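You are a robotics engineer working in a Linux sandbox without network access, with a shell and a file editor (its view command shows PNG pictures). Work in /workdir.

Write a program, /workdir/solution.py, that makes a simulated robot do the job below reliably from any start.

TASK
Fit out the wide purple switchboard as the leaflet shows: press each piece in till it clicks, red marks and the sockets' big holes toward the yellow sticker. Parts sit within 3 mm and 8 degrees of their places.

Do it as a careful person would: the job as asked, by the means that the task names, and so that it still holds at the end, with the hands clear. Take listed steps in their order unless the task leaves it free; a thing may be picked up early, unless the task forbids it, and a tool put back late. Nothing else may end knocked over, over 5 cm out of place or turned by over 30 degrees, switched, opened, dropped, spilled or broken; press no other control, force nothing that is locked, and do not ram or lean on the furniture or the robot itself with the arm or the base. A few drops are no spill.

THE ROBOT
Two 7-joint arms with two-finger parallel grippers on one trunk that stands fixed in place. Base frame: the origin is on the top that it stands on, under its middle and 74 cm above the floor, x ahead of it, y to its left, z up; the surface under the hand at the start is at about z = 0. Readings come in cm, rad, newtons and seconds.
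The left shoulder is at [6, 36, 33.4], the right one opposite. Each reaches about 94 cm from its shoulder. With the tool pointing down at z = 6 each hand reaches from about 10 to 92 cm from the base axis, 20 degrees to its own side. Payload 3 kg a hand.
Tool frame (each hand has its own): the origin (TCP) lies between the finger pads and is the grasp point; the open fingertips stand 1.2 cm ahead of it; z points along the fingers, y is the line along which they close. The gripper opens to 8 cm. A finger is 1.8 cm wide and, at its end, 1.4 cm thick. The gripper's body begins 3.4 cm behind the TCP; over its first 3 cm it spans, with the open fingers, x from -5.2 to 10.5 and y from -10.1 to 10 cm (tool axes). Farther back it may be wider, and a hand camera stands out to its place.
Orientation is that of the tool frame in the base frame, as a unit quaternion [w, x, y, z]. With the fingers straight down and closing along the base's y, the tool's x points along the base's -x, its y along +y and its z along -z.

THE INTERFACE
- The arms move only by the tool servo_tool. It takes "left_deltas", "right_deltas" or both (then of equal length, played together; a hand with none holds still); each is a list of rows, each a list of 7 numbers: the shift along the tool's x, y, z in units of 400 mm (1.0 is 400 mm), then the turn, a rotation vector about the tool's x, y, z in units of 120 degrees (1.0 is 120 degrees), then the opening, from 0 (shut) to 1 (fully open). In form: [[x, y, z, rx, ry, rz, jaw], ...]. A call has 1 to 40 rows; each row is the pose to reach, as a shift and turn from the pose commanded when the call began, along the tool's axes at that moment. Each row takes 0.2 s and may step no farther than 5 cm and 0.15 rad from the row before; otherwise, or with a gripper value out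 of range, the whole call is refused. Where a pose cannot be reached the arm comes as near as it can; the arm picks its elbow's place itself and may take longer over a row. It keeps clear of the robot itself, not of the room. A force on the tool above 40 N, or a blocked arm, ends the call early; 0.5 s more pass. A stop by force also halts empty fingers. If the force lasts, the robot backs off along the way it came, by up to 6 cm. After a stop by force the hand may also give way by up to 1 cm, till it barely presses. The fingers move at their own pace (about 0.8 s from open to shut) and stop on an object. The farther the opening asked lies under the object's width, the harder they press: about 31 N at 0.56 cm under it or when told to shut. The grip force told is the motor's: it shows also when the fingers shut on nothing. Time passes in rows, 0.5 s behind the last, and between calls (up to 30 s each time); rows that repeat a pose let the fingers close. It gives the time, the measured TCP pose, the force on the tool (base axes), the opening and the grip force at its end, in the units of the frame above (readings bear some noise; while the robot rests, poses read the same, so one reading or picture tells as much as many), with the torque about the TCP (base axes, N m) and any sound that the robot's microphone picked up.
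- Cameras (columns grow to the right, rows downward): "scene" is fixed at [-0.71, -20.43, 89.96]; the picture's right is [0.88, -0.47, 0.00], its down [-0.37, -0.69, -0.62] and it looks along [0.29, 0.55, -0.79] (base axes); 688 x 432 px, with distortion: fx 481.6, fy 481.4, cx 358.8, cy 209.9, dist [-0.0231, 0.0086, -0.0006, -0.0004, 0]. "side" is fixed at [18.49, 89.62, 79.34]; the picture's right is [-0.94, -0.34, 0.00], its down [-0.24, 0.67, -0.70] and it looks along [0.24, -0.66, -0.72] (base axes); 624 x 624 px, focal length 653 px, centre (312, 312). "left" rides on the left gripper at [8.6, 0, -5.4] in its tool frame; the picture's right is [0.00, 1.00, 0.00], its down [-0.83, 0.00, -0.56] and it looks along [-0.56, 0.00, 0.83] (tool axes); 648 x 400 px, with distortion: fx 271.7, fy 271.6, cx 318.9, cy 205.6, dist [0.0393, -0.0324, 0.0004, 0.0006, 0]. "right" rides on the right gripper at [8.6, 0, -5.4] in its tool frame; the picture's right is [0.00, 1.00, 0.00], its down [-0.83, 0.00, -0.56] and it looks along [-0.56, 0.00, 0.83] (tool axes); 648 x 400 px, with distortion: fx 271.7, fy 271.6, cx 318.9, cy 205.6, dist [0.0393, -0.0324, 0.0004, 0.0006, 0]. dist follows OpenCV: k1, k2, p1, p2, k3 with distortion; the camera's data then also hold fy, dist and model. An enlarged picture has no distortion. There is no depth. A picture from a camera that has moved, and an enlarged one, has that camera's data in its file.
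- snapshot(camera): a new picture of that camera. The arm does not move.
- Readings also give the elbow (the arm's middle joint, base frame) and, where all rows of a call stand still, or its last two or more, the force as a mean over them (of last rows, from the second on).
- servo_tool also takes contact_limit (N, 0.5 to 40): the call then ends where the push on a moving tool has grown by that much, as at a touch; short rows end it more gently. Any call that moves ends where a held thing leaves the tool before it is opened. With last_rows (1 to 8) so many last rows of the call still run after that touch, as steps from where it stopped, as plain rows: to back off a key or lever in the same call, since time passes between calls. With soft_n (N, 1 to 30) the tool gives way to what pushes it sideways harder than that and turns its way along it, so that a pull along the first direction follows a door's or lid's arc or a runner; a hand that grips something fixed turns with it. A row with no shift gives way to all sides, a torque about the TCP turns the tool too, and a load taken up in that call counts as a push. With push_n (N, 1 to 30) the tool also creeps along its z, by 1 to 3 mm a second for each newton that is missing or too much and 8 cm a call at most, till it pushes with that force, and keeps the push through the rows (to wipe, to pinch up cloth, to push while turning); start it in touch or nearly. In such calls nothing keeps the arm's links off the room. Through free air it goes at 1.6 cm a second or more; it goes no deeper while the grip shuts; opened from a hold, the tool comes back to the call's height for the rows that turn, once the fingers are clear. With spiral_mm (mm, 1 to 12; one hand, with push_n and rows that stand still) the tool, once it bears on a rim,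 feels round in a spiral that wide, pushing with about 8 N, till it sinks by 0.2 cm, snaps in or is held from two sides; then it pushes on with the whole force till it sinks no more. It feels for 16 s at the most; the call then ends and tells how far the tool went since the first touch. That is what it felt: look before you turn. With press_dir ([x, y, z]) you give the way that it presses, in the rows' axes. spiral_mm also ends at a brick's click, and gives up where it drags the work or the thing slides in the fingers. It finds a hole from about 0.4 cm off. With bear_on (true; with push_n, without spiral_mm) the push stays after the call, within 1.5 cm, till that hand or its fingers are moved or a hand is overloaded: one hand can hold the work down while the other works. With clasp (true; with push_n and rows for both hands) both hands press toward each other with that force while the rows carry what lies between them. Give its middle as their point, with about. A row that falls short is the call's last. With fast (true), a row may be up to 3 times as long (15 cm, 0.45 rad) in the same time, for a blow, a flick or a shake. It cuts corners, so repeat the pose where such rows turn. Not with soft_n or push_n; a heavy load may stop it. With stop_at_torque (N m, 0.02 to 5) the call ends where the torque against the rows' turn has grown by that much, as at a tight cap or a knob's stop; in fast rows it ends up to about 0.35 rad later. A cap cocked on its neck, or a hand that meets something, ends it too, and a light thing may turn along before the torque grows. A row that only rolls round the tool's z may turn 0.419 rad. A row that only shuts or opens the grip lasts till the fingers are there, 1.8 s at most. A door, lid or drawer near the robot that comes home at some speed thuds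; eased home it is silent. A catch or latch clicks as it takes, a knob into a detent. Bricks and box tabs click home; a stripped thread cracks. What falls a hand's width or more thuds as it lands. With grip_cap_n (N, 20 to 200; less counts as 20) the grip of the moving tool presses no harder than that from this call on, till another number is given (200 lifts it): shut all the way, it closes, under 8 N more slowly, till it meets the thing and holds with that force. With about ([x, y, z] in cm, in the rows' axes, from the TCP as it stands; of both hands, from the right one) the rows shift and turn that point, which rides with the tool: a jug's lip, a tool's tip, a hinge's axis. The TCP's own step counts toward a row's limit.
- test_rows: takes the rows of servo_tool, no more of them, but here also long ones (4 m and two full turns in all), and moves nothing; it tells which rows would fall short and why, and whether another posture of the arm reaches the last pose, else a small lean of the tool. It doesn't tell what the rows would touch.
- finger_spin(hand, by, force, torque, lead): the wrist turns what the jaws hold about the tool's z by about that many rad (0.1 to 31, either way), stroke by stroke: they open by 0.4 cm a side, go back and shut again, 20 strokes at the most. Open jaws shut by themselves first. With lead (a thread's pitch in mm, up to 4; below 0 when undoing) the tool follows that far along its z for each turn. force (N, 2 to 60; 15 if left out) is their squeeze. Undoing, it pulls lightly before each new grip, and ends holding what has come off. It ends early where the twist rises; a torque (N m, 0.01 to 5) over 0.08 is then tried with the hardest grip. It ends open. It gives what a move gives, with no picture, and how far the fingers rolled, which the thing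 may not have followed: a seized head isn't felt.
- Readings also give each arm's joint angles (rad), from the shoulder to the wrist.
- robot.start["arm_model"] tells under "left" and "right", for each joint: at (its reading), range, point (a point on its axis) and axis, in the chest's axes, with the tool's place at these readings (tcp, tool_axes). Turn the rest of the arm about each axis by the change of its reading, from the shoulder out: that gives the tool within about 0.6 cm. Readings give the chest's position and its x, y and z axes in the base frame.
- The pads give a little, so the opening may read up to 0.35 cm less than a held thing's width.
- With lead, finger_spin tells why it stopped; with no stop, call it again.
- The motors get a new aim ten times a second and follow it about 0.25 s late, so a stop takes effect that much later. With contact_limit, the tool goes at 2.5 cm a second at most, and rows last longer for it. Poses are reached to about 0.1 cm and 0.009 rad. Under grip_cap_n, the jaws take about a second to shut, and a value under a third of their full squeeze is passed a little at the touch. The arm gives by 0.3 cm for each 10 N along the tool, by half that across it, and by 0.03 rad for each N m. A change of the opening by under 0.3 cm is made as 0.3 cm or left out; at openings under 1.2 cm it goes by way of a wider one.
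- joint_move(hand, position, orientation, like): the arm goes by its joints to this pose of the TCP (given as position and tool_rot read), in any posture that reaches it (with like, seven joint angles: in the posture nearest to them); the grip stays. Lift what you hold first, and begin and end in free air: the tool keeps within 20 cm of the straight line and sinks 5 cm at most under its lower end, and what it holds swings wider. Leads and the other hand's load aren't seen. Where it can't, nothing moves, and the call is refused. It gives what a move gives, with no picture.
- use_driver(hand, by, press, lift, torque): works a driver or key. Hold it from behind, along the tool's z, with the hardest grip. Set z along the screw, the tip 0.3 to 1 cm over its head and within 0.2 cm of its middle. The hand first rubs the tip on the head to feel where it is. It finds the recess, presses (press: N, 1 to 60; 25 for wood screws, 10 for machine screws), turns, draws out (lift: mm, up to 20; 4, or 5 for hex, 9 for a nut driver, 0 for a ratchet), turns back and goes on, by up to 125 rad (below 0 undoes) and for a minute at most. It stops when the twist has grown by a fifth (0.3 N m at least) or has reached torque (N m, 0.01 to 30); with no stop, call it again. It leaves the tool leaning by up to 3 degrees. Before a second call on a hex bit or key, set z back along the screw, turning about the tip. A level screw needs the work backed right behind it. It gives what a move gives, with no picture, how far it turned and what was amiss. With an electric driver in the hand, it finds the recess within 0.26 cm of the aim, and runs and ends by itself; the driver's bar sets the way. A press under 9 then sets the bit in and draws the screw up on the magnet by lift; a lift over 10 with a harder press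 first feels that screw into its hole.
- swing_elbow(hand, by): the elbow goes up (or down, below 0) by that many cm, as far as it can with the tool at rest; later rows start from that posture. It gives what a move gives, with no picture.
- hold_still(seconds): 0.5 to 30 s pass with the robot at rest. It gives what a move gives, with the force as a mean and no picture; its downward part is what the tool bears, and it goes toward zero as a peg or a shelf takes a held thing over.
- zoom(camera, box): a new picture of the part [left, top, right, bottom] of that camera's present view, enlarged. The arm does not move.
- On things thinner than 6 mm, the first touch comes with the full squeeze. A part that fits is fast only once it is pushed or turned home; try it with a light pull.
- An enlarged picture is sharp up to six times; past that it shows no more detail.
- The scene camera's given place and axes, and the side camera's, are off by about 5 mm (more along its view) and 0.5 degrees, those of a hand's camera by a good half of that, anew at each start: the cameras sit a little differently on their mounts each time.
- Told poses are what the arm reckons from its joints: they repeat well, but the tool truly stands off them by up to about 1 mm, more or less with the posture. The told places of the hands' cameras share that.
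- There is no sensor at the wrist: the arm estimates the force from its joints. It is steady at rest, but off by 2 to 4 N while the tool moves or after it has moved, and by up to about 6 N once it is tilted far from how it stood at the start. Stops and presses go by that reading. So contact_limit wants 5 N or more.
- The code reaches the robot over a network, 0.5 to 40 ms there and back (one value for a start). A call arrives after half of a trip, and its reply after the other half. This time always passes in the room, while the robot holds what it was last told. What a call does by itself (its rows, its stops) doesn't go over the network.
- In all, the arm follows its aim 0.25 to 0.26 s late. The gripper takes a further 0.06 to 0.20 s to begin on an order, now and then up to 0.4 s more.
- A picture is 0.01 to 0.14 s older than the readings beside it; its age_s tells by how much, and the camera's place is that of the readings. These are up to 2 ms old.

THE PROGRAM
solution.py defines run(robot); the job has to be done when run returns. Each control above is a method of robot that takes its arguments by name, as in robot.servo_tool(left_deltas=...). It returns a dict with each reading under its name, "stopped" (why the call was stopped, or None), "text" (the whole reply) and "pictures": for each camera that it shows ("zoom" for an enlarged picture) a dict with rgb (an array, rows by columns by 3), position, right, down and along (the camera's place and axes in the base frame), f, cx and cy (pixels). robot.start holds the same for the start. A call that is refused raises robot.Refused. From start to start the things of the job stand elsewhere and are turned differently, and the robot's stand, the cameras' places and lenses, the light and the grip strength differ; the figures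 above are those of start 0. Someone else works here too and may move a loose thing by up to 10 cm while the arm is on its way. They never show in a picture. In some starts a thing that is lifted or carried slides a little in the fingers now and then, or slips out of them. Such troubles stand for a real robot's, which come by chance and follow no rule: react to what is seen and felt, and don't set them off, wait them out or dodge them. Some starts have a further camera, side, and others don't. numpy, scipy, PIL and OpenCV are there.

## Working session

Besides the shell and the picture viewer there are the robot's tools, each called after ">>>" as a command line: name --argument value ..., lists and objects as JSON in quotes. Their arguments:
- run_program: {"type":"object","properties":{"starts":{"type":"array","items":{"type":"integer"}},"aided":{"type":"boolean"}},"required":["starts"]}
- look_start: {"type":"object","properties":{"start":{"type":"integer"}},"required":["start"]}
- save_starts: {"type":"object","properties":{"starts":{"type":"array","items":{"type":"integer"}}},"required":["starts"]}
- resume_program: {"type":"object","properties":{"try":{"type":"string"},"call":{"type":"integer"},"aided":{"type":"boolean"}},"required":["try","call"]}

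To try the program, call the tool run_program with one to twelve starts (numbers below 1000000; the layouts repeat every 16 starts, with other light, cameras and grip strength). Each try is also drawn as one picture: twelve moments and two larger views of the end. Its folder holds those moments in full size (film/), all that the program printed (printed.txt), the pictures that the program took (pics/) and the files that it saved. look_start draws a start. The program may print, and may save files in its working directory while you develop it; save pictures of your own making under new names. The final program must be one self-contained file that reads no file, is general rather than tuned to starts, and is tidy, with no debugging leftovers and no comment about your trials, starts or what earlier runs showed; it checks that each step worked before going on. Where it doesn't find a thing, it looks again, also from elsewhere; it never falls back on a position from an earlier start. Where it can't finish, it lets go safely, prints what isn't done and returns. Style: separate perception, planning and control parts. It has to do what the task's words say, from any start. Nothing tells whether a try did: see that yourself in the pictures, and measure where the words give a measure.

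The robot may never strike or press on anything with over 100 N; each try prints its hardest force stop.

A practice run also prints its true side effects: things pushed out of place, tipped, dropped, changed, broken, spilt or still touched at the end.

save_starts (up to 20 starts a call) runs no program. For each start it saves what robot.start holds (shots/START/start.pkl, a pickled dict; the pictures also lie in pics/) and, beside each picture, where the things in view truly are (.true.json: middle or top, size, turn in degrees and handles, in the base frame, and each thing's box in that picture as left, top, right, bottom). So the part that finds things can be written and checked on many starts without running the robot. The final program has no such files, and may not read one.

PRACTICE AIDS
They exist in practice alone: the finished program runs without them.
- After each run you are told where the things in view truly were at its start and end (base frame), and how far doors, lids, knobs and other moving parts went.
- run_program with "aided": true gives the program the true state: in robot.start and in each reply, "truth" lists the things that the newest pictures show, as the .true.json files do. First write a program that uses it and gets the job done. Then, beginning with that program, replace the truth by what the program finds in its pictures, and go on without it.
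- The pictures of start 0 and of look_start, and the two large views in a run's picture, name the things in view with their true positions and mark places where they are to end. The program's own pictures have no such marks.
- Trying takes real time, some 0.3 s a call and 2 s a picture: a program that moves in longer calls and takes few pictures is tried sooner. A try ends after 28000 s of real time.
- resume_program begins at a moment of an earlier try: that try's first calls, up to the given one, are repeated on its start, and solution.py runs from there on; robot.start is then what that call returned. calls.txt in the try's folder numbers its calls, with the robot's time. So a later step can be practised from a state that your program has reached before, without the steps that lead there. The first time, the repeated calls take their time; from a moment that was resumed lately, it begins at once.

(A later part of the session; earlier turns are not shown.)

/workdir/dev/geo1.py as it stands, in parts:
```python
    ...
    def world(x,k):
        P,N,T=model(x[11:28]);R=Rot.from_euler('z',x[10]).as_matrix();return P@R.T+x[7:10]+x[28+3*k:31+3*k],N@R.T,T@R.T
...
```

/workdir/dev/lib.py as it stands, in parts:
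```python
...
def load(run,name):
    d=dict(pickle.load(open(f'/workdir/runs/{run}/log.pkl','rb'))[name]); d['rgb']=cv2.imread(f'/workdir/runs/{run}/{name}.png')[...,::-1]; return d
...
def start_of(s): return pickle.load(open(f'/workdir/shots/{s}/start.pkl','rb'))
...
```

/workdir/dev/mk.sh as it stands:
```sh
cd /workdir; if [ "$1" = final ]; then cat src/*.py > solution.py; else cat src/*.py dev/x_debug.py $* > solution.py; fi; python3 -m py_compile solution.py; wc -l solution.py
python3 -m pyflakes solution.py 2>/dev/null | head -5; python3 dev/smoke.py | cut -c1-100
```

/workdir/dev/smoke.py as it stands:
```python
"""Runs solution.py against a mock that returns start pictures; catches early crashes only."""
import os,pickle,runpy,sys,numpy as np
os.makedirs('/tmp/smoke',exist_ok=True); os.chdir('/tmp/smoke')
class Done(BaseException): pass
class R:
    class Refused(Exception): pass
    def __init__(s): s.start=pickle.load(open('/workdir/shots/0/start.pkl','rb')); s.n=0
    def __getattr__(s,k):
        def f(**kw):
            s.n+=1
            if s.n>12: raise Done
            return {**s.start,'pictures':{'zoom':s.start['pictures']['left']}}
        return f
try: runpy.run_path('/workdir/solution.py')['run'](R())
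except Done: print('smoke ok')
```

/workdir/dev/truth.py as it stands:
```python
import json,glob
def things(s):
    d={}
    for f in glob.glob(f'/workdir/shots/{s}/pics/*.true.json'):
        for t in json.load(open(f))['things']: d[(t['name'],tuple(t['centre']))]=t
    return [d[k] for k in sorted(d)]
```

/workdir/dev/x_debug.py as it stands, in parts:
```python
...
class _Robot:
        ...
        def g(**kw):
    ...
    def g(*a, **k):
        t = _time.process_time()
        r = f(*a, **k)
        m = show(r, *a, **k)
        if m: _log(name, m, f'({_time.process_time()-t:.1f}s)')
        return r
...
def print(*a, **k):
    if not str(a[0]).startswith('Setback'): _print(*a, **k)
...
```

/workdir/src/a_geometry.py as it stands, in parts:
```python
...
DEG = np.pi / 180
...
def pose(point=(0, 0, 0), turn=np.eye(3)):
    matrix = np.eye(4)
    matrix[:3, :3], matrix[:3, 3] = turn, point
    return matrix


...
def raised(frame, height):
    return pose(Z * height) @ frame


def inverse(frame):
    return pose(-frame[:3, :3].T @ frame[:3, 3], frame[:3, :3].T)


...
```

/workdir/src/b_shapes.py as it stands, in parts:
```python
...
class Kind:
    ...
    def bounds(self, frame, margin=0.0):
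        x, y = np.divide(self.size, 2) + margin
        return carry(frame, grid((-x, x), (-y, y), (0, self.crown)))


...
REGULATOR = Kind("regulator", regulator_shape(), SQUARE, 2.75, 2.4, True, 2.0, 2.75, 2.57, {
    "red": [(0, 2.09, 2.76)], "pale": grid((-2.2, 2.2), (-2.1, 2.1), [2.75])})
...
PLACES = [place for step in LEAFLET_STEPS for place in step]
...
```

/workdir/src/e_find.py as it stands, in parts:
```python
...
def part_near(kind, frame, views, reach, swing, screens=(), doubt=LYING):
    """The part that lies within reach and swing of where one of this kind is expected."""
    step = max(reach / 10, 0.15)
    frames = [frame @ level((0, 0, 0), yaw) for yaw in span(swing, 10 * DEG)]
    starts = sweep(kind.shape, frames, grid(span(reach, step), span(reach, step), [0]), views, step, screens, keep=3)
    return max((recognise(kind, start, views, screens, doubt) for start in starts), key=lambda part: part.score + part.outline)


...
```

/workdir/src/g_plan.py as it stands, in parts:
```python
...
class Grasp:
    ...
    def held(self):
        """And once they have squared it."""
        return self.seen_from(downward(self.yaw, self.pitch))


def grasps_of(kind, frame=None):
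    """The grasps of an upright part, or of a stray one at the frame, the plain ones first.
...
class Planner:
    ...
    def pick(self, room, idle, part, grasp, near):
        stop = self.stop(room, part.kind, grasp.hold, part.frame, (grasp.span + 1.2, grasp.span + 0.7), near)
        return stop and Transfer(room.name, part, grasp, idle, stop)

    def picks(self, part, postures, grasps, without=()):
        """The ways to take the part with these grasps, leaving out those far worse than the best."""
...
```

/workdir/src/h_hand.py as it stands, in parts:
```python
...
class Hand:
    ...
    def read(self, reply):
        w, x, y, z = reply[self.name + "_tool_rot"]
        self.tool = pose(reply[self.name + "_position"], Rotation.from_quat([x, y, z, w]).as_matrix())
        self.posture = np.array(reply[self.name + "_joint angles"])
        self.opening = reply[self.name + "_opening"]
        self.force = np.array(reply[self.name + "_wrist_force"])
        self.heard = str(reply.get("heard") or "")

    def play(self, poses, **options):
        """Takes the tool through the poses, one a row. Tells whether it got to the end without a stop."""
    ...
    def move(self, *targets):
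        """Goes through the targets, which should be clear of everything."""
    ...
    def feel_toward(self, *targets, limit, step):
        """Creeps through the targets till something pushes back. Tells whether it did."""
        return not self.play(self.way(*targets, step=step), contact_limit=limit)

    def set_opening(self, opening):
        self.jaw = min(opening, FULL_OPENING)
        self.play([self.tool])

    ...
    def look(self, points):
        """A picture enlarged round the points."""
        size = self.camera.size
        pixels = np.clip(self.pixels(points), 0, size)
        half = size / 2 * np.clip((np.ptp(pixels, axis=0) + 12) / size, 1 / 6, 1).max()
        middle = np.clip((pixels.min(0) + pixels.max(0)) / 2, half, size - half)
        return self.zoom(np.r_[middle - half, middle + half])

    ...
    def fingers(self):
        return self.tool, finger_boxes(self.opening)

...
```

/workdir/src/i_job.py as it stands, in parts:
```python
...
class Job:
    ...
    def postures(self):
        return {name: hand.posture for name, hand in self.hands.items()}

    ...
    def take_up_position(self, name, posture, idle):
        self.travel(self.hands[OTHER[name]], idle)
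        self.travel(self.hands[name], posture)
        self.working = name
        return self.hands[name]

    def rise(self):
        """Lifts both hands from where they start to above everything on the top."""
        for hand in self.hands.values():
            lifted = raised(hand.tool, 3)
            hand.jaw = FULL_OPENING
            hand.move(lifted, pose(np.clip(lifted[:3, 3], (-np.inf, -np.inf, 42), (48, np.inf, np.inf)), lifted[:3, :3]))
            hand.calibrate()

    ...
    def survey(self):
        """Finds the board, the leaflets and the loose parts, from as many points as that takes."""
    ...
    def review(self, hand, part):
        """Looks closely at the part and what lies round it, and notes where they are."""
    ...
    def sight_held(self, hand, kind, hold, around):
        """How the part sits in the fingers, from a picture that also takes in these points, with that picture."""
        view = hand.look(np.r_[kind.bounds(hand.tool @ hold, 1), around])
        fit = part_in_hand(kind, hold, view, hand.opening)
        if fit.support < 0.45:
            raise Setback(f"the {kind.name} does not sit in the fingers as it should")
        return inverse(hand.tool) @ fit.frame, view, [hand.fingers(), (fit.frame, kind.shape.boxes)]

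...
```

```bash
cd /workdir; for s in 0 2 5 4 6 8 9 10; do echo == $s; grep -E "SETBACK" runs/023_start$s/debug.txt | cut -c2-5,31-100 | tr '\n' ';'; echo; done
cat > dev/j1.py <<'E'
from lib import *
for s in (0,2,5,4,6,8,9,10):
    J=pickle.load(open(f'/workdir/runs/023_start{s}/jumps.pkl','rb')); last=None
    for j in J:
        if j['after'] is None and (last is None or abs(np.array(j['like'])-last).max()>.01):
            last=np.array(j['like']); print(s,j['call'],j['hand'][0],np.round(j['position'],0),np.round(j['like'],2),'from',np.round(j['before'][j['hand']],2))
E
cd dev; python3 j1.py | head -50
```

```text
== 0
 122ETBACK the left arm finds no free way; 164ETBACK the left arm finds no free way; 171ETBACK the left arm finds no free way; 330ETBACK a part slipped out of the left hand; 414ETBACK a part slipped out of the right hand; 461ETBACK no knob is to be seen where it can be taken; 512ETBACK the knob is not where it was; 559ETBACK no knob is to be seen where it can be taken; 570ETBACK the left arm finds no free way; 577ETBACK the left arm finds no free way; 584ETBACK the left arm finds no free way;
== 2
 173ETBACK the left arm finds no free way; 293ETBACK the left arm finds no free way; 335ETBACK the left arm finds no free way;
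== 5
 148ETBACK the left hand fell short; 184ETBACK the switch is not where it was; 207ETBACK the left arm finds no free way; 221ETBACK the left arm finds no free way; 408ETBACK the fuse is not where it was; 425ETBACK the fuse is not where it was;
== 4
 119ETBACK the left arm finds no free way; 140ETBACK a part slipped out of the left hand; 190ETBACK no fuse holder is to be seen where it can be taken; 237ETBACK no fuse holder is to be seen where it can be taken; 476ETBACK the fuse met something above its place; 542ETBACK the fuse met something above its place; 607ETBACK the fuse met something above its place; 672ETBACK the fuse met something above its place;
== 6
  86ETBACK a part slipped out of the right hand; 173ETBACK the left arm finds no free way; 255ETBACK the left arm finds no free way;
== 8

== 9
  24ETBACK the fingers did not close on the socket;  69ETBACK a part slipped out of the left hand;  89ETBACK a part slipped out of the left hand; 147ETBACK a part slipped out of the right hand; 170ETBACK a part slipped out of the left hand; 221ETBACK no regulator is to be seen where it can be taken; 265ETBACK no regulator is to be seen where it can be taken; 320ETBACK a part slipped out of the right hand; 454ETBACK a part slipped out of the right hand; 505ETBACK no switch is to be seen where it can be taken; 549ETBACK no switch is to be seen where it can be taken; 593ETBACK no switch is to be seen where it can be taken; 630ETBACK the spot for the part is not bare; 635ETBACK the left hand fell short; 644ETBACK the left arm finds no free way; 645ETBACK the left hand fell short;
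== 10
 149ETBACK the left arm finds no free way;
0 116 l [34. 33. 14.] [ 1.17  0.2  -1.18  2.56 -2.78 -0.53  1.2 ] from [ 0.5   0.05 -0.8   2.62  0.08  0.5  -2.06]
0 121 l [50. 29. 16.] [ 1.02  0.18 -1.08  2.47 -2.11 -0.25  0.44] from [ 0.76  0.07 -1.    2.49 -1.31 -0.02 -0.46]
0 122 l [44. 30. 16.] [ 1.02  0.12 -1.1   2.53 -2.32 -0.35  0.54] from [ 0.76  0.07 -1.    2.49 -1.31 -0.02 -0.46]
0 157 l [35. 49. 14.] [-2.39  1.23  1.67  2.87 -1.39  1.27  0.84] from [-2.18  0.67  1.41  2.77 -1.33  1.24  0.57]
0 162 l [30. 52.  9.] [-2.34  1.07  1.53  2.82 -1.35  1.31  0.82] from [-2.28  0.84  1.47  2.73 -1.31  1.18  0.7 ]
0 164 l [35. 49. 14.] [-2.39  1.23  1.67  2.87 -1.39  1.27  0.84] from [-2.41  1.12  1.62  2.81 -1.29  1.25  0.83]
0 165 l [35. 49. 14.] [-2.39  1.24  1.67  2.87 -1.39  1.27 -2.3 ] from [-2.41  1.12  1.62  2.81 -1.29  1.25  0.83]
0 166 l [34. 52. 14.] [-2.41  1.16  1.67  2.84 -1.38  1.28 -1.39] from [-2.41  1.12  1.62  2.81 -1.29  1.25  0.83]
0 167 l [34. 49. 14.] [-2.38  1.16  1.7   2.88 -1.4   1.29 -0.92] from [-2.41  1.12  1.62  2.81 -1.29  1.25  0.83]
0 169 l [35. 49. 14.] [-2.39  1.24  1.67  2.87 -1.39  1.27 -2.3 ] from [-2.36  1.07  1.61  2.78 -1.27  1.21 -0.33]
0 562 l [23. 11. 14.] [-1.05  1.28  1.67  2.9  -1.41  1.31  0.57] from [-0.13  0.55  1.34  2.47 -0.77  1.75  0.08]
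0 571 l [23. 11. 14.] [-1.03  1.48  1.63  2.9  -1.49  1.5  -0.98] from [-0.97  1.2   1.67  2.8  -1.27  1.35  0.5 ]
0 572 l [26. 12. 14.] [-1.03  1.35  1.67  2.86 -1.44  1.47 -0.62] from [-0.97  1.2   1.67  2.8  -1.27  1.35  0.5 ]
0 573 l [24. 11. 15.] [-0.99  1.33  1.71  2.89 -1.45  1.46 -0.36] from [-0.97  1.2   1.67  2.8  -1.27  1.35  0.5 ]
0 575 l [23. 11. 14.] [-1.03  1.48  1.63  2.9  -1.49  1.5  -0.98] from [-0.96  1.22  1.64  2.78 -1.3   1.35 -0.06]
0 578 l [23. 11. 14.] [-1.05  1.29  1.67  2.9  -1.41  1.32 -2.57] from [-1.01  1.21  1.6   2.76 -1.32  1.31 -0.22]
0 579 l [27. 12. 14.] [-1.05  1.22  1.67  2.85 -1.4   1.33 -1.92] from [-1.01  1.21  1.6   2.76 -1.32  1.31 -0.22]
0 580 l [25. 11. 14.] [-1.01  1.23  1.69  2.88 -1.42  1.35 -1.55] from [-1.01  1.21  1.6   2.76 -1.32  1.31 -0.22]
0 582 l [23. 11. 14.] [-1.05  1.29  1.67  2.9  -1.41  1.32 -2.57] from [-0.99  1.15  1.6   2.76 -1.3   1.25 -1.1 ]
2 138 l [33. 42. 14.] [ 0.99  0.19 -1.32  2.6  -2.77 -0.52 -2.22] from [-0.76  0.01  0.31  2.65 -0.    0.48 -3.1 ]
2 139 l [46. 44. 12.] [ 0.41  0.18 -0.83  2.59 -1.88 -0.17 -2.45] from [-0.76  0.01  0.31  2.65 -0.    0.48 -3.1 ]
2 141 l [33. 42. 14.] [ 0.99  0.19 -1.32  2.6  -2.77 -0.52 -2.22] from [-0.09  0.03 -0.3   2.58 -1.    0.09 -2.76]
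2 167 l [33. 38. 14.] [ 1.19  0.2  -1.4   2.62 -2.73 -0.53 -2.14] from [-0.17 -0.11 -0.54  2.78 -0.14  0.45 -1.44]
2 168 l [45. 43. 13.] [ 0.73  0.16 -1.14  2.64 -1.89 -0.18 -1.89] from [-0.17 -0.11 -0.54  2.78 -0.14  0.45 -1.44]
2 170 l [33. 38. 14.] [ 1.19  0.2  -1.4   2.62 -2.73 -0.53 -2.14] from [ 0.32 -0.04 -0.84  2.67 -1.05  0.07 -1.7 ]
2 173 l [42. 36. 14.] [ 0.79  0.08 -1.08  2.66 -2.14 -0.28 -2.03] from [ 0.29 -0.01 -0.83  2.62 -1.33 -0.05 -1.79]
2 213 l [33. 35. 14.] [ 1.36  0.21 -1.44  2.62 -2.72 -0.53  1.12] from [ 1.53  0.68 -1.51  2.58  1.02  0.82 -0.68]
2 287 l [33. 24. 14.] [-1.61  1.24  1.68  2.92 -1.39  1.27 -0.27] from [-0.84 -0.21  1.27  2.34  0.4   1.29  0.44]
2 292 l [31. 25. 13.] [-1.53  1.08  1.7   2.89 -1.25  1.31 -0.26] from [-1.49  0.96  1.6   2.77 -0.96  1.29 -0.12]
2 293 l [33. 26. 13.] [-1.61  1.2   1.66  2.85 -1.21  1.33 -0.19] from [-1.49  0.96  1.6   2.77 -0.96  1.29 -0.12]
2 327 l [23.  8. 14.] [-0.89  1.19  1.65  2.82 -1.37  1.24 -1.1 ] from [-0.04  0.39  1.2   2.48 -0.84  1.35 -0.94]
2 360 l [33. 39. 14.] [-1.35  0.21  1.35  2.6   2.73 -0.53 -1.22] from [ 0.23 -0.05  0.62  2.72  0.06  0.47  0.  ]
2 365 l [40. 41. 12.] [-0.97  0.21  1.04  2.56  2.38 -0.34 -1.01] from [ 0.04  0.03  0.33  2.56  1.42 -0.04 -0.63]
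2 417 l [40. 45. 14.] [-0.59 -0.18  0.35  2.87  0.14  0.44  1.2 ] from [-1.7   0.23  1.28  2.57  2.71 -0.55 -0.04]
5 200 l [38. 38. 14.] [-2.01  1.34  1.64  2.84 -1.43  1.37 -0.83] from [-1.52  0.84  1.44  2.51 -1.15  1.53 -0.54]
5 207 l [37. 40. 12.] [-1.96  1.2   1.63  2.84 -1.45  1.38 -0.86] from [-1.95  1.1   1.49  2.74 -1.34  1.33 -0.78]
5 216 l [33. 19. 14.] [ 1.71 -1.13 -1.46  2.88 -1.34  1.18 -0.15] from [ 1.3   0.34 -1.72  2.73 -2.48 -0.57 -2.17]
5 217 l [44. 30. 14.] [ 1.49 -0.25 -1.65  2.73 -2.02  0.05 -1.43] from [ 1.3   0.34 -1.72  2.73 -2.48 -0.57 -2.17]
5 219 l [33. 19. 14.] [ 1.71 -1.13 -1.46  2.88 -1.34  1.18 -0.15] from [ 1.33  0.07 -1.71  2.7  -2.33 -0.28 -1.76]
5 220 l [42. 28. 13.] [ 1.55 -0.72 -1.53  2.8  -1.59  0.78 -0.6 ] from [ 1.33  0.07 -1.71  2.7  -2.33 -0.28 -1.76]
5 221 l [41. 24. 13.] [ 1.55 -0.61 -1.52  2.84 -1.85  0.54 -0.94] from [ 1.33  0.07 -1.71  2.7  -2.33 -0.28 -1.76]
5 222 l [27. -3. 14.] [ 1.1   0.05 -0.02  2.59  0.    0.5  -2.85] from [ 1.33  0.07 -1.71  2.7  -2.33 -0.28 -1.76]
5 225 l [47.  8. 17.] [ 1.16  0.09 -0.59  2.54 -0.85  0.27 -2.46] from [ 1.16  0.06 -1.36  2.62 -1.99 -0.16 -1.88]
4 111 l [34. 20. 14.] [-1.43  1.15  1.66  2.84 -1.35  1.21 -0.19] from [-0.48  0.38  1.29  2.42 -0.74  0.75 -0.14]
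4 133 l [34. 20. 14.] [-1.43  1.16  1.66  2.84 -1.35  1.21 -3.33] from [-0.5   0.4   1.31  2.43 -0.78  0.75 -1.63]
4 138 l [33. 18. 13.] [-1.27  1.    1.69  2.83 -1.34  1.19 -3.19] from [-1.12  0.88  1.6   2.73 -1.21  1.09 -2.9 ]
6 167 l [34. 32. 14.] [ 1.19  0.19 -1.17  2.56 -2.79 -0.53 -1.86] from [-0.34 -0.11  0.07  2.8   0.02  0.46 -1.57]
6 168 l [46. 30. 13.] [ 0.68  0.15 -0.79  2.61 -1.88 -0.18 -1.74] from [-0.34 -0.11  0.07  2.8   0.02  0.46 -1.57]
6 170 l [34. 32. 14.] [ 1.19  0.19 -1.17  2.56 -2.79 -0.53 -1.86] from [ 0.16 -0.05 -0.3   2.66 -0.94  0.07 -1.7 ]
6 173 l [47. 26. 15.] [ 0.75  0.14 -0.77  2.51 -2.11 -0.27 -1.83] from [ 0.11 -0.01 -0.31  2.6  -1.29 -0.06 -1.71]
```

```bash
cd /workdir; cat > dev/j2.py <<'E'
from lib import *
import matplotlib; 
E
python3 -c "import matplotlib" 2>&1; cat > dev/j2.py <<'E'
from lib import *
st=start_of(0); print(np.array(st['arm_model']['left']['range']).T, np.array(st['arm_model']['right']['range']).T)
ok=[];bad=[]
for s in (0,2,5,4,6,8,9,10):
    for j in pickle.load(open(f'/workdir/runs/023_start{s}/jumps.pkl','rb')):
        if j['after'] is None: bad.append((j['hand'],np.array(j['like']),np.array(j['before'][j['hand']]),s,j['call']))
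        else: ok.append((j['hand'],np.array(j['like']),np.array(j['after']),s,j['call']))
print(len(ok),len(bad), sum(b[0]=='right' for b in bad))
print('accepted, far from like:')
for h,l,a,s,c in ok:
    if abs(l-a).max()>.25: print(s,c,h[0],l.round(2),a.round(2))
print('accepted with q6<0.1')
for h,l,a,s,c in ok:
    if a[5]<-0.05: print(s,c,h[0],a.round(2))
E
cd dev; python3 j2.py | head -90
```

```text
Traceback (most recent call last):
  File "<string>", line 1, in <module>
    import matplotlib
ModuleNotFoundError: No module named 'matplotlib'
[[-2.862 -1.728 -2.862  0.105 -2.862 -0.576 -3.648]
 [ 2.862  1.728  2.862  3.037  2.862  3.124  2.077]] [[-2.862 -1.728 -2.862  0.105 -2.862 -0.576 -3.648]
 [ 2.862  1.728  2.862  3.037  2.862  3.124  2.077]]
881 110 0
accepted, far from like:
0 123 l [ 0.45 -0.01  0.59  2.67  0.01  0.48 -2.89] [ 0.72 -0.01  0.33  2.67  0.01  0.48 -2.9 ]
2 131 l [-1.04  0.02  0.59  2.64 -0.02  0.48 -3.09] [-0.72  0.01  0.26  2.64 -0.    0.48 -3.1 ]
2 361 l [-0.31 -0.    0.86  2.62  1.08  0.08 -0.45] [ 0.13 -0.    0.42  2.62  1.09  0.08 -0.46]
5 64 l [ 1.11 -0.02 -0.08  2.69 -0.    0.47 -0.47] [ 1.63 -0.02 -0.62  2.69 -0.04  0.47 -0.44]
5 454 r [ 1.89  0.03 -0.99  2.64  0.05  0.48 -1.5 ] [ 1.59  0.02 -0.7   2.64  0.03  0.48 -1.49]
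4 639 l [ 1.81  0.03 -0.68  1.95 -0.63  0.99 -1.7 ] [ 1.53  0.03 -0.4   1.95 -0.64  1.   -1.69]
accepted with q6<0.1
2 144 l [ 0.52  0.17 -0.84  2.5  -2.14 -0.25 -2.42]
2 145 l [ 0.98  0.17 -1.3   2.6  -2.8  -0.52 -2.19]
2 216 l [ 1.46  0.26 -1.46  2.53 -1.59 -0.1   0.54]
2 218 l [ 1.42  0.26 -1.52  2.52 -1.74 -0.2   0.59]
2 219 l [ 1.36  0.23 -1.46  2.63 -2.68 -0.53  1.08]
2 234 l [ 0.81  0.26 -1.82  2.74 -2.61 -0.52  0.28]
2 241 l [ 1.42  0.23 -1.37  2.6  -2.7  -0.54  1.23]
2 256 l [ 0.25  0.24 -1.52  2.65 -2.66 -0.54  0.21]
2 263 l [ 1.36  0.2  -1.17  2.55 -2.78 -0.54  1.46]
2 366 l [-0.68  0.11  0.92  2.62  2.08 -0.28 -1.01]
2 367 l [-1.38  0.22  1.38  2.6   2.72 -0.53 -1.21]
2 410 l [-1.63  0.17  1.17  2.57  2.82 -0.52 -0.17]
2 418 l [-1.23  0.03  0.89  2.62  1.82 -0.2   0.39]
2 420 l [-1.24 -0.01  0.83  2.62  1.53 -0.11  0.53]
5 208 l [-1.12  0.05  0.68  2.17 -2.46 -0.33 -0.71]
5 209 l [ 1.34  0.25 -1.72  2.71 -2.63 -0.52 -1.99]
5 218 l [ 1.33  0.07 -1.71  2.7  -2.33 -0.28 -1.76]
5 223 l [ 1.16  0.06 -1.36  2.62 -1.99 -0.16 -1.88]
4 352 r [ 0.92  0.35  0.44  2.34 -1.78 -0.09  1.33]
6 171 l [ 0.11 -0.01 -0.31  2.6  -1.29 -0.06 -1.71]
6 243 l [ 0.69  0.31 -1.79  2.75 -2.52 -0.55  1.81]
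6 252 l [ 0.76  0.   -1.74  2.73 -2.37 -0.21  1.48]
6 256 l [ 0.83 -0.01 -1.57  2.67 -1.96 -0.09  1.52]
10 120 l [-0.59 -0.03  0.41  2.64  1.36 -0.08  0.09]
10 122 l [-0.82  0.13  0.96  2.56  2.15 -0.27 -0.51]
10 123 l [-1.05  0.19  1.33  2.6   2.77 -0.53 -0.97]
10 138 l [-1.45  0.18  1.21  2.57  2.8  -0.52 -1.18]
10 150 l [-0.51  0.16  0.78  2.47  1.78 -0.18 -0.9 ]
10 332 l [ 1.05  0.2  -0.6   2.48 -1.78 -0.08  0.18]
10 334 l [ 1.16  0.15 -0.9   2.47 -2.13 -0.27  0.57]
10 335 l [ 1.25  0.2  -1.36  2.61 -2.74 -0.52  1.13]
```

```bash
cd /workdir; grep -B4 "slipped out" runs/023_start9/debug.txt | cut -c1-190 | grep -v "^--" ; grep -h "sight_held" runs/023_start9/debug.txt | cut -c1-6,22-130 | head -30
```

```text
[  66 t 137.5 r  202]       servo l 11 {'contact_limit': 12} [37.94 -6.21  2.12] F [ 0.2 -0.3 -1.5] o 6.61   q [ 0.85  0.55  0.07  2.25 -0.1   0.35 -0.57]
[  67 t 139.0 r  203]       servo l 1  [37.92 -6.12  2.09] F [ 0.5 -0.3 -0.9] o 5.32   q [ 0.83  0.55  0.08  2.25 -0.1   0.34 -0.59]
[  68 t 140.4 r  205]       servo l 6  [37.94 -6.27 10.77] F [ 0.1  0.8 -0.6] o 0.0 stopped in row 4 (left hand): the held thing left the tool; the commanded pose is now the measured one  q 
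[  69 t 142.9 r  207]       hold_ r 0  [ 46.24 -42.21  71.95] F [0.6 0.9 0.7] o 8.01   q [ 0.93 -0.18 -0.96  1.1   0.03  2.2  -0.02]
[  69 t 142.9 r  207] !!!!!! SETBACK a part slipped out of the left hand
[  86 t 188.7 r  264]       servo l 10 {'contact_limit': 12} [38.07 -5.67  2.13] F [-0.5 -1.2  1.1] o 6.55   q [ 0.1   0.74  0.73  2.19 -0.97  0.58 -3.15]
[  87 t 190.3 r  266]       servo l 1  [38.08 -5.66  2.12] F [-0.5 -1.1  1.2] o 5.32   q [ 0.1   0.74  0.73  2.19 -0.97  0.58 -3.15]
[  88 t 191.7 r  267]       servo l 6  [38.06 -5.64  9.21] F [ 0.3 -1.4 -0.4] o 0.03 stopped in row 4 (left hand): the held thing left the tool; the commanded pose is now the measured one  q
[  89 t 194.2 r  269]       hold_ r 0  [ 46.24 -42.21  71.95] F [0.7 0.5 1.1] o 8.01   q [ 0.93 -0.18 -0.96  1.1   0.03  2.2  -0.02]
[  89 t 194.2 r  269] !!!!!! SETBACK a part slipped out of the left hand
[ 144 t 310.5 r  392]       servo r 11 {'contact_limit': 12} [ 45.69 -10.66   3.28] F [-0.2 -0.1  2.3] o 6.64   q [ 0.59  0.42 -0.02  2.46  0.05  0.26 -0.89]
[ 145 t 311.9 r  394]       servo r 1  [ 45.67 -10.67   3.24] F [ 0.9 -0.1  1.7] o 5.32   q [ 0.59  0.42 -0.02  2.46  0.05  0.26 -0.89]
[ 146 t 313.5 r  395]       servo r 6  [ 45.68 -10.67  11.16] F [0.4 0.3 0.7] o 0.0 stopped in row 4 (right hand): the held thing left the tool; the commanded pose is now the measured one  q
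[ 147 t 316.1 r  397]       hold_ r 0  [ 45.68 -10.66  11.16] F [0.3 0.3 0.5] o 0.0   q [ 0.61  0.19 -0.04  2.5   0.02  0.46 -0.86]
[ 147 t 316.1 r  397] !!!!!! SETBACK a part slipped out of the right hand
[ 168 t 358.1 r  449] sight_held hold [-0.01  0.    3.35] moved [-0.01  0.    0.08] turn [ 0.16 -0.2   0.41] (0.1s)
[ 168 t 358.1 r  449] board_near [40.82 10.87  5.01] y-88.0 t0.3 sup 0.89 n 313 (0.1s)
[ 169 t 360.2 r  451]       servo l 7 {'contact_limit': 12} [44.04  1.82 11.4 ] F [-1.  -0.8 -0.2] o 0.0 stopped in row 7 (left hand): the held thing left the tool; the commanded pose is now
[ 170 t 362.7 r  452]       hold_ r 0  [ 46.31 -42.16  71.95] F [ 0.   0.2 -0.1] o 0.39   q [ 0.93 -0.18 -0.97  1.1   0.03  2.2  -0.02]
[ 170 t 362.7 r  452] !!!!!! SETBACK a part slipped out of the left hand
[ 317 t 640.8 r  815]       servo r 10 {'contact_limit': 12} [28.25 29.43  2.28] F [-0.4 -0.3  2.3] o 6.97   q [ 1.07  0.89  0.2   1.58 -0.24  0.69 -3.13]
[ 318 t 642.5 r  817]       servo r 1  [28.26 29.42  2.27] F [-0.4 -0.4  2.4] o 5.71   q [ 1.07  0.89  0.2   1.58 -0.24  0.69 -3.13]
[ 319 t 643.9 r  819]       servo r 5  [28.16 29.48 13.88] F [-0.4  0.3 -0.3] o 0.0 stopped in row 5 (right hand): the held thing left the tool; the commanded pose is now the measured one  q
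[ 320 t 646.4 r  820]       hold_ r 0  [28.18 29.5  13.91] F [ 0.2 -0.3  0.7] o 0.0   q [ 1.04  0.68  0.24  1.61 -0.2   0.88 -3.15]
[ 320 t 646.4 r  820] !!!!!! SETBACK a part slipped out of the right hand
[ 451 t 898.1 r 1097]       joint r 0  [22.67  7.32 14.07] F [-0.9 -1.5 -0.8] o 5.71   q [ 0.04  1.05  1.45  2.23 -1.31  1.69 -3.34]
[ 452 t 902.6 r 1100]       servo r 20 {'contact_limit': 12} [22.7   7.24  4.69] F [-0.2 -1.3  2.2] o 5.71   q [ 0.15  1.14  1.24  2.2  -1.46  1.59 -3.28]
[ 453 t 904.0 r 1101]       servo r 11 {'contact_limit': 7} [23.08  6.81  3.57] F [-1.2 -0.9  1.8] o 0.0 stopped in row 5 (right hand): the held thing left the tool; the commanded pose is no
[ 454 t 906.5 r 1102]       hold_ r 0  [23.08  6.8   3.57] F [-1.6 -0.6  1.7] o 0.0   q [ 0.14  1.16  1.23  2.2  -1.49  1.58 -3.28]
[ 454 t 906.5 r 1102] !!!!!! SETBACK a part slipped out of the right hand
[  48  sight_held hold [ 0.02 -0.    2.46] moved [ 0.02 -0.    0.34] turn [ 0.91  0.7  -0.33] (0.1s)
[  51  sight_held hold [-0.03 -0.02  2.5 ] moved [-0.05 -0.01  0.03] turn [-0.09 -0.25 -0.02] (0.1s)
[ 126  sight_held hold [ 0.04 -0.    2.23] moved [ 0.04 -0.    0.11] turn [ 0.07 -0.4   0.03] (0.1s)
[ 129  sight_held hold [ 0.05 -0.    2.23] moved [ 0.01 -0.    0.  ] turn [-0.03  0.33 -0.05] (0.1s)
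[ 168  sight_held hold [-0.01  0.    3.35] moved [-0.01  0.    0.08] turn [ 0.16 -0.2   0.41] (0.1s)
[ 276  sight_held hold [ 0.03 -0.    2.48] moved [ 0.03 -0.    0.26] turn [ 0.15 -0.16 -0.18] (0.1s)
[ 279  sight_held hold [-0.02 -0.01  2.54] moved [-0.05 -0.    0.05] turn [-0.29  0.09  0.04] (0.1s)
[ 298  sight_held hold [0.03 0.   2.31] moved [0.03 0.   0.09] turn [-0.03  1.24  0.  ] (0.1s)
[ 301  sight_held hold [0.04 0.   2.57] moved [ 0.01 -0.    0.26] turn [-0.07 -1.36 -0.01] (0.1s)
[ 379  sight_held hold [-0.05 -0.    2.27] moved [-0.05 -0.    0.05] turn [-0.2  -0.15  0.02] (0.1s)
[ 382  sight_held hold [-0.06  0.    2.27] moved [-0.01  0.   -0.  ] turn [ 0.03 -0.26  0.01] (0.1s)
[ 403  sight_held hold [-0.03 -0.01  2.22] moved [-0.03 -0.01  0.  ] turn [ 0.33  0.07 -0.21] (0.1s)
[ 406  sight_held hold [ 0.01 -0.01  2.2 ] moved [ 0.04 -0.01 -0.02] turn [ 0.14  0.27 -0.04] (0.1s)
[ 427  sight_held hold [ 0.   -0.    2.31] moved [ 0.   -0.    0.09] turn [-0.08  0.02  0.01] (0.1s)
[ 430  sight_held hold [-0.01 -0.    2.3 ] moved [-0.01 -0.   -0.  ] turn [-0.04 -0.22  0.06] (0.1s)
[ 604  sight_held hold [ 0.05 -0.    2.27] moved [ 0.05 -0.    0.05] turn [-0.03 -0.47 -0.13] (0.1s)
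[ 607  sight_held hold [ 0.04 -0.    2.26] moved [-0.01 -0.   -0.01] turn [ 0.08 -0.46 -0.01] (0.1s)
```

```bash
cd /workdir; cat > dev/s1.py <<'E'
import re,glob,numpy as np
for f in sorted(glob.glob('/workdir/runs/*/debug.txt')):
    L=open(f).read().split('\n'); out=[]; first=True; n=0; kind=''
    for l in L:
        m=re.search(r'=========== (.*?) \(',l)
        if m: first=True; kind=m[1][:4]
        if 'review ' in l: n+=1
        m=re.search(r'sight_held hold \[(.*?)\] moved \[(.*?)\] turn \[(.*?)\]',l)
        if m:
            mv=np.array(m[2].split(),float); t=np.array(m[3].split(),float)
            if abs(mv[0])>.2 or abs(mv[2]-(.07 if first else 0))>.12 or abs(t).max()>4: out.append(f'{kind}({mv[0]:.2f},{mv[2]-(.07 if first else 0):.2f},{t[1]:.0f})')
            first=False
        if 'slipped out' in l and 'SETBACK' in l: out.append(kind+'OUT')
    if n>2: print(f.split('/')[3],n,' '.join(out))
E
python3 dev/s1.py; grep -h "contact_limit': 7" runs/023_start{2,8,10}/debug.txt | cut -c30-150 | head -30
```

```text
014_start0 5 
014_start1 15 fuse(-0.70,0.42,-4)
016_start0 19 sock(-0.06,0.43,0) sock(-0.07,0.41,1) regu(-0.01,0.30,1) swit(-0.17,0.28,3)
016_start1 18 knob(-0.08,0.15,-0) fuse(-0.23,0.17,0)
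016_start2 22 knob(-0.23,0.06,0)
016_start3 19 swit(-0.02,0.15,2)
016_start4 19 switOUT fuse(-0.19,0.32,1)
016_start5 17 knob(0.00,-0.00,0)
016_start6 24 regu(-0.03,0.33,-2) switOUT neon(-0.15,0.24,0)
016_start7 23 sockOUT sockOUT knobOUT knob(-0.03,0.32,1)
022_start0 19 sock(-0.21,0.52,-2) sock(0.49,0.03,9) fuseOUT swit(0.01,-0.47,-3) swit(0.03,0.39,2) knob(-0.02,-0.08,1)
022_start1 14 fuse(-0.28,0.06,1)
022_start2 14 
022_start3 17 fuse(-0.20,0.13,1)
022_start5 19 knob(-0.21,0.08,0)
022_start7 16 swit(0.03,0.19,-0) neon(-0.12,0.18,2)
023_start0 20 regu(0.00,0.44,2) blanOUT blan(-0.05,0.35,1) knobOUT
023_start10 17 fuse(-0.08,0.14,0)
023_start2 17 
023_start4 20 sock(-0.03,0.47,-0) fuseOUT neon(0.03,0.18,2) knob(-0.06,0.06,0)
023_start5 18 swit(0.29,-0.37,-2) swit(-0.37,0.40,1) fuse(-0.31,0.07,1)
023_start6 22 reguOUT regu(0.05,0.34,0) swit(-0.07,0.43,2) neon(0.03,0.48,1) knob(0.06,-0.07,1)
023_start8 14 swit(0.08,-0.13,1) blan(0.04,-0.12,0)
023_start9 17 sock(0.02,0.27,1) sockOUT sockOUT reguOUT reguOUT fuse(0.03,0.19,-0) swit(0.01,0.26,-1) switOUT switOUT
ervo l 14 {'contact_limit': 7} [39.53 39.78  6.57] F [1.7 0.8 0.9] o 5.31   q [ 0.69  0.14 -0.67  2.88  0.55  0.18 -2.08]
ervo r 13 {'contact_limit': 7} [39.45 32.77  6.5 ] F [0.3 0.5 0.2] o 5.31   q [ 0.73  1.16  0.64  1.11 -0.68  1.06 -3.33]
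ervo r 22 {'contact_limit': 7} [39.54 25.49  6.48] F [-0.8  0.2 -0.2] o 5.33   q [ 0.59  0.94  0.6   1.52 -0.63  0.89 -3.
ervo r 11 {'contact_limit': 7} [33.13  6.19  2.07] F [-0.4  1.8  0.1] o 5.74   q [ 0.7   0.69  0.27  1.94 -0.09  1.05 -2.
ervo l 13 {'contact_limit': 7} [39.54 45.49  6.72] F [-1.7 -1.5  3.6] o 5.76   q [ 0.09  0.12 -0.31  2.86  0.24  0.17 -2.
ervo l 15 {'contact_limit': 7} [32.55 41.59  6.64] F [-1.2  0.8  0.1] o 5.71   q [ 0.45  0.35 -0.84  2.64 -2.37 -0.36 -2.
ervo l 11 {'contact_limit': 7} [33.04  5.96  2.25] F [-0.9  0.8  1.6] o 5.71 stopped in row 11 (left hand): the force on 
ervo r 13 {'contact_limit': 7} [32.52 38.23  6.58] F [0.2 0.  1. ] o 5.71   q [ 1.02  1.22  0.43  0.87 -0.45  1.13 -3.34]
ervo l 14 {'contact_limit': 7} [32.6  34.63  6.54] F [-1.5  1.8  1.6] o 5.71   q [ 0.72  0.35 -0.9   2.69 -2.22 -0.37  0.
ervo l 15 {'contact_limit': 7} [32.91 31.13  6.58] F [-1.8  0.1 -0.4] o 5.71   q [ 0.85  0.36 -0.88  2.65 -2.29 -0.37  0.
ervo l 15 {'contact_limit': 7} [33.21 27.55  6.59] F [-1.8 -0.2  1. ] o 5.71   q [ 0.89  0.36 -0.79  2.62 -2.33 -0.37  0.
ervo l 11 {'contact_limit': 7} [32.99  6.03  2.19] F [-1.8  0.9 -0.7] o 5.71   q [ 0.71  0.36  0.08  2.66 -0.21  0.12  1.
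ervo r 13 {'contact_limit': 7} [33.21 23.83  6.57] F [0.  0.8 0.4] o 5.71   q [ 0.99  0.71  0.17  1.77 -0.18  0.67 -0.31]
ervo r 11 {'contact_limit': 7} [32.99  6.04  2.2 ] F [ 0.2 -0.4  0.2] o 5.71 stopped in row 11 (right hand): the force on
ervo l 15 {'contact_limit': 7} [33.2  45.36  6.6 ] F [-1.6  0.6  1.5] o 5.72   q [-1.    0.39  0.88  2.62  2.25 -0.4  -0.
ervo r 12 {'contact_limit': 7} [40.18 25.62  8.12] F [ 1.1  0.1 -0.6] o 2.48   q [ 1.21  0.81 -0.17  1.54  0.17  0.81  1.
ervo l 17 {'contact_limit': 7} [40.27 45.28  7.68] F [-0.7  1.8 -0.7] o 3.51 stopped in row 17 (left hand): the force on 
ervo l 13 {'contact_limit': 7} [38.47 18.1   6.53] F [ 1.9 -0.1 -0.2] o 5.51   q [ 0.88  0.16 -0.32  2.8   0.23  0.19 -2.
ervo l 13 {'contact_limit': 7} [38.47 11.2   6.59] F [ 1.9 -0.5  0.3] o 5.3   q [ 1.24  0.25 -0.49  2.67  0.42  0.28 -1.2
ervo l 23 {'contact_limit': 7} [38.52  3.88  6.47] F [ 2.   0.2 -1.4] o 5.3   q [ 1.01  0.31 -0.2   2.52  0.21  0.32 -0.9
ervo l 14 {'contact_limit': 7} [38.36 23.87  6.66] F [0.9 0.5 4.8] o 5.75   q [ 0.58  0.11 -0.18  2.88  0.15  0.15 -1.32]
ervo r 12 {'contact_limit': 7} [31.41 20.25  6.69] F [-0.5 -0.3  1.4] o 5.71   q [ 1.35  0.62 -0.21  1.94  0.23  0.6  -0.
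ervo r 13 {'contact_limit': 7} [31.42 16.57  6.63] F [0.5 0.1 0.3] o 5.71   q [ 0.58  0.62  0.53  2.06 -0.55  0.6  -3.23]
ervo r 12 {'contact_limit': 7} [31.58 13.    6.67] F [ 1.  -0.3  0.9] o 5.71   q [ 0.45  0.58  0.6   2.16 -0.61  0.58 -3.
ervo l 14 {'contact_limit': 7} [31.58  9.4   6.59] F [ 0.3 -0.5  2.2] o 5.71   q [ 0.67  0.15  0.11  2.81 -0.07  0.17 -0.
ervo l 11 {'contact_limit': 7} [18.01 -0.56  1.99] F [ 2.  -0.8  1.1] o 5.75   q [ 1.46  0.59 -0.13  2.17 -0.11  1.16 -0.
ervo l 14 {'contact_limit': 7} [31.54  5.77  6.57] F [ 2.2 -1.5  0.4] o 5.71   q [-0.57  0.75  1.22  2.6  -1.3   0.74 -2.
ervo r 12 {'contact_limit': 7} [31.81  2.18  6.61] F [0.9 0.6 0.5] o 5.71   q [ 1.1   0.3  -0.11  2.52  0.07  0.33 -0.65]
ervo r 13 {'contact_limit': 7} [31.61 23.66  6.66] F [-0.3  0.4  0.8] o 5.71   q [ 1.43  0.69 -0.28  1.83  0.31  0.63 -0.
ervo r 12 {'contact_limit': 7} [39.07  3.91  8.16] F [1.2 0.3 1.7] o 2.48   q [ 0.82  0.37  0.05  2.33 -0.07  0.45 -1.1 ]
```

```bash
cd /workdir; cat > dev/x_slide.py <<'E'

def _do(self):
    REGULATOR.grip=1.65
    self.rise(); self.survey(); W=self.world
    part=[p for p in W.loose if p.kind is REGULATOR][0]; out=[]
    tr=self.planner.picks(part,self.postures(),[g for g in grasps_of(REGULATOR) if not (g.roll or g.skew or g.offset)])[0]
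    hand=self.take_up_position(tr.name,tr.pick.posture,tr.idle); self.review(hand,part)
    for i in range(30):
        tool=part.frame@inverse(tr.grasp.hold)
        hand.jaw=6.8; hand.move(raised(tool,3),tool); hand.set_opening(0)
        try:
            hand.move(raised(tool,11)); hand.move(pose((3,3,14))@tool,raised(tool,9)); hand.play([hand.tool]*20)
            hold,_,_=self.sight_held(hand,REGULATOR,tr.grasp.held@pose((0,0,-.3)),np.zeros((0,3)))
            out.append(round(float((hold-tr.grasp.held)[2,3]),2))
            hand.feel_toward(raised(tool,2),limit=12,step=.5); hand.feel_toward(tool,limit=6,step=.3); hand.set_opening(6.8); hand.move(raised(tool,11))
        except Setback as e:
            out.append('OUT'); hand.jaw=8; hand.move(raised(tool,12))
        seen=part_near(REGULATOR,part.frame,[hand.look(REGULATOR.bounds(part.frame,5))],3,40*DEG,[hand.fingers()])
        if seen.outline<.6: break
        part.frame=seen.frame
    print(*out)
Job.do=_do
E
bash dev/mk.sh dev/x_slide.py
```

```text
1993 solution.py
Stopping: the left hand fell short.
Not fitted: socket, socket, regulator, fuse holder, switch, switch, switch, switch, switch, blank, n
```

>>> run_program --starts '[9,4,7]' --aided true

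```text
start 9: the program ran to its end; ended at 626 s after 349 calls; force stops 0; side effects: none; picture: runs/024_start9/film.png
truly, at the start (base frame, cm): wide purple switchboard middle [40.8, 10.9, 2.5], turned -88.0 degrees; clip-in switch middle [17.6, 26.3, 1.1], turned 170.0 degrees; clip-in switch middle [25.2, -1.2, 1.1], turned 5.0 degrees; clip-in switch middle [49.4, 32.2, 1.1], turned 2.0 degrees; clip-in switch middle [28.1, 29.4, 1.1], turned 78.0 degrees; clip-in switch middle [23.1, 16.0, 1.1], turned 164.0 degrees; clip-in blank middle [28.3, 36.5, 0.9], turned -77.0 degrees; neon indicator middle [6.7, -7.4, 1.1], turned 33.0 degrees; clip-in socket middle [28.2, -19.3, 0.8], turned -169.0 degrees; clip-in socket middle [38.0, -8.3, 0.8], turned -90.0 degrees; fan regulator middle [45.7, -10.7, 2.0], turned -99.0 degrees; fuse holder middle [17.8, 3.9, 0.9], turned -22.0 degrees; regulator knob middle [37.2, -22.5, 0.9], turned 89.0 degrees; blue fuse middle [24.2, -8.9, 1.4], turned -55.0 degrees; switchboard leaflet middle [61.2, 6.1, 13.3], turned -90.0 degrees; long side middle [50.0, 51.0, 2.0], turned -2.0 degrees
truly, at the end (base frame, cm): wide purple switchboard middle [40.8, 10.9, 2.5], turned -88.0 degrees; clip-in switch middle [17.6, 26.3, 1.1], turned 170.0 degrees; clip-in switch middle [25.2, -1.2, 1.1], turned 5.0 degrees; clip-in switch middle [49.4, 32.2, 1.1], turned 2.0 degrees; clip-in switch middle [28.1, 29.4, 1.1], turned 78.0 degrees; clip-in switch middle [23.1, 16.0, 1.1], turned 164.0 degrees; clip-in blank middle [28.3, 36.5, 0.9], turned -77.0 degrees; neon indicator middle [6.7, -7.4, 1.1], turned 33.0 degrees; clip-in socket middle [28.2, -19.3, 0.8], turned -169.0 degrees; clip-in socket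 middle [38.0, -8.3, 0.8], turned -90.0 degrees; fan regulator middle [44.8, -10.8, 2.0], turned -101.0 degrees; fuse holder middle [17.8, 3.9, 0.9], turned -22.0 degrees; regulator knob middle [37.2, -22.5, 0.9], turned 89.0 degrees; blue fuse middle [24.2, -8.9, 1.4], turned -55.0 degrees
0.03 0.01 0.04 -0.0 -0.01 0.02 -0.0 0.02 -0.01 -0.0 0.02 -0.04 0.06 0.01 0.15 -0.01 0.07 0.05 -0.01 0.05 0.02 -0.03 0.03 0.03 0.02 -0.0 0.02 0.01 0.06 0.04
Not fitted: socket, socket, regulator, fuse holder, switch, switch, switch, switch, switch, blank, neon indicator, knob, fuse.

start 4: the program ran to its end; ended at 680 s after 375 calls; force stops 0; side effects: none; picture: runs/024_start4/film.png
truly, at the start (base frame, cm): wide purple switchboard middle [31.5, 9.5, 2.5], turned -90.0 degrees; clip-in switch middle [3.2, 23.2, 1.1], turned -168.0 degrees; clip-in switch middle [50.0, 36.6, 1.1], turned -64.0 degrees; clip-in switch middle [42.7, 24.4, 1.1], turned -173.0 degrees; clip-in switch middle [10.0, 17.3, 1.1], turned -171.0 degrees; clip-in switch middle [24.7, 34.3, 1.1], turned -142.0 degrees; clip-in blank middle [33.3, 33.2, 0.9], turned -75.0 degrees; neon indicator middle [44.9, -20.4, 1.1], turned -105.0 degrees; clip-in socket middle [14.3, -14.1, 0.8], turned 138.0 degrees; clip-in socket middle [27.4, -11.5, 0.8], turned -15.0 degrees; fan regulator middle [40.4, -10.0, 2.0], turned -105.0 degrees; fuse holder middle [30.5, -20.0, 0.9], turned 53.0 degrees; regulator knob middle [14.7, 7.0, 0.9], turned 34.0 degrees; blue fuse middle [20.2, 1.9, 1.4], turned 31.0 degrees; switchboard leaflet middle [56.9, 9.5, 13.3], turned -90.0 degrees; long side middle [45.0, 51.0, 2.0], turned -2.0 degrees
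truly, at the end (base frame, cm): wide purple switchboard middle [31.5, 9.5, 2.5], turned -90.0 degrees; clip-in switch middle [3.2, 23.2, 1.1], turned -168.0 degrees; clip-in switch middle [50.0, 36.6, 1.1], turned -64.0 degrees; clip-in switch middle [42.7, 24.4, 1.1], turned -173.0 degrees; clip-in switch middle [10.0, 17.3, 1.1], turned -171.0 degrees; clip-in switch middle [24.7, 34.3, 1.1], turned -142.0 degrees; clip-in blank middle [33.3, 33.2, 0.9], turned -75.0 degrees; neon indicator middle [44.9, -20.4, 1.1], turned -105.0 degrees; clip-in socket middle [14.3, -14.1, 0.8], turned 138.0 degrees; clip-in socket middle [27.4, -11.5, 0.8], turned -15.0 degrees; fan regulator middle [41.2, -9.9, 2.0], turned -104.0 degrees; fuse holder middle [30.5, -20.0, 0.9], turned 53.0 degrees; regulator knob middle [14.7, 7.0, 0.9], turned 34.0 degrees; blue fuse middle [20.2, 1.9, 1.4], turned 31.0 degrees
0.04 0.06 0.13 0.08 0.08 0.08 0.04 0.09 0.06 0.04 0.06 0.0 0.0 -0.0 0.07 -0.01 0.06 0.09 0.05 0.03 0.11 0.13 0.04 0.16 0.05 0.06 0.1 0.05 0.07 0.07
Not fitted: socket, socket, regulator, fuse holder, switch, switch, switch, switch, switch, blank, neon indicator, knob, fuse.

start 7: the program ran to its end; ended at 69 s after 34 calls; force stops 0; side effects: none; picture: runs/024_start7/film.png
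truly, at the start (base frame, cm): wide purple switchboard middle [34.7, 13.4, 2.5], turned -91.0 degrees; clip-in switch middle [28.3, 32.9, 1.1], turned 170.0 degrees; clip-in switch middle [19.8, 12.9, 1.1], turned -98.0 degrees; clip-in switch middle [42.1, 32.5, 1.1], turned -167.0 degrees; clip-in switch middle [21.9, 27.8, 1.1], turned -177.0 degrees; clip-in switch middle [25.1, 42.0, 1.1], turned -85.0 degrees; clip-in blank middle [41.4, 39.7, 0.9], turned 85.0 degrees; neon indicator middle [20.3, -1.1, 1.1], turned 133.0 degrees; clip-in socket middle [17.8, -10.1, 0.8], turned -53.0 degrees; clip-in socket middle [33.9, -11.4, 0.8], turned -86.0 degrees; fan regulator middle [52.0, -17.6, 2.0], turned -51.0 degrees; fuse holder middle [44.3, -5.1, 0.9], turned 106.0 degrees; regulator knob middle [14.2, -18.6, 0.9], turned -123.0 degrees; blue fuse middle [47.3, 19.2, 1.4], turned 154.0 degrees; switchboard leaflet middle [61.9, 14.5, 13.3], turned -90.0 degrees; long side middle [50.0, 56.0, 2.0], turned -2.0 degrees
truly, at the end (base frame, cm): wide purple switchboard middle [34.7, 13.4, 2.5], turned -91.0 degrees; clip-in switch middle [28.3, 32.9, 1.1], turned 170.0 degrees; clip-in switch middle [19.8, 12.9, 1.1], turned -98.0 degrees; clip-in switch middle [42.1, 32.5, 1.1], turned -167.0 degrees; clip-in switch middle [21.9, 27.8, 1.1], turned -177.0 degrees; clip-in switch middle [25.1, 42.0, 1.1], turned -85.0 degrees; clip-in blank middle [41.4, 39.7, 0.9], turned 85.0 degrees; neon indicator middle [20.3, -1.1, 1.1], turned 133.0 degrees; clip-in socket middle [17.8, -10.1, 0.8], turned -53.0 degrees; clip-in socket middle [33.9, -11.4, 0.8], turned -86.0 degrees; fan regulator middle [46.1, -18.6, 2.0], turned -51.0 degrees; fuse holder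 middle [44.3, -5.1, 0.9], turned 106.0 degrees; regulator knob middle [14.2, -18.6, 0.9], turned -123.0 degrees; blue fuse middle [47.3, 19.2, 1.4], turned 154.0 degrees
OUT
Not fitted: socket, socket, regulator, fuse holder, switch, switch, switch, switch, switch, blank, neon indicator, knob, fuse.
```

```bash
cd /workdir; cat > dev/x_slide.py <<'E'

def _do(self):
    self.rise(); self.survey(); W=self.world
    part=[p for p in W.loose if p.kind is REGULATOR][0]; out={}
    tr=self.planner.picks(part,self.postures(),[g for g in grasps_of(REGULATOR) if not (g.roll or g.skew or g.offset)])[0]
    hand=self.take_up_position(tr.name,tr.pick.posture,tr.idle); self.review(hand,part)
    for i in range(48):
        d=[0,.25,.5,.9][i%4]; held=pose(-Z*d)@tr.grasp.hold; o=out.setdefault(d,[])
        tool=part.frame@inverse(held)
        hand.jaw=6.8; hand.move(raised(tool,3),tool); hand.set_opening(0)
        try:
            hand.move(raised(tool,11)); hand.move(pose((3,3,14))@tool,raised(tool,9)); hand.play([hand.tool]*10)
            hold,_,_=self.sight_held(hand,REGULATOR,held@pose((0,0,-.3)),np.zeros((0,3)))
            o.append(round(float((hold-held)[2,3]),2))
            hand.feel_toward(raised(tool,2),limit=12,step=.5); hand.feel_toward(tool,limit=6,step=.3); hand.set_opening(6.8); hand.move(raised(tool,11))
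        except Setback as e:
            o.append('OUT'); hand.jaw=8; hand.move(raised(tool,12))
        seen=part_near(REGULATOR,part.frame,[hand.look(REGULATOR.bounds(part.frame,8))],5,40*DEG,[hand.fingers()])
        if seen.outline<.6: break
        part.frame=seen.frame
    for d,o in out.items(): print(d,':',*o)
    self.world.fitted=list(PLACES)
Job.do=_do
E
bash dev/mk.sh dev/x_slide.py
```

```text
1994 solution.py
Stopping: the left hand fell short.
Not fitted: socket, socket, regulator, fuse holder, switch, switch, switch, switch, switch, blank, n
```

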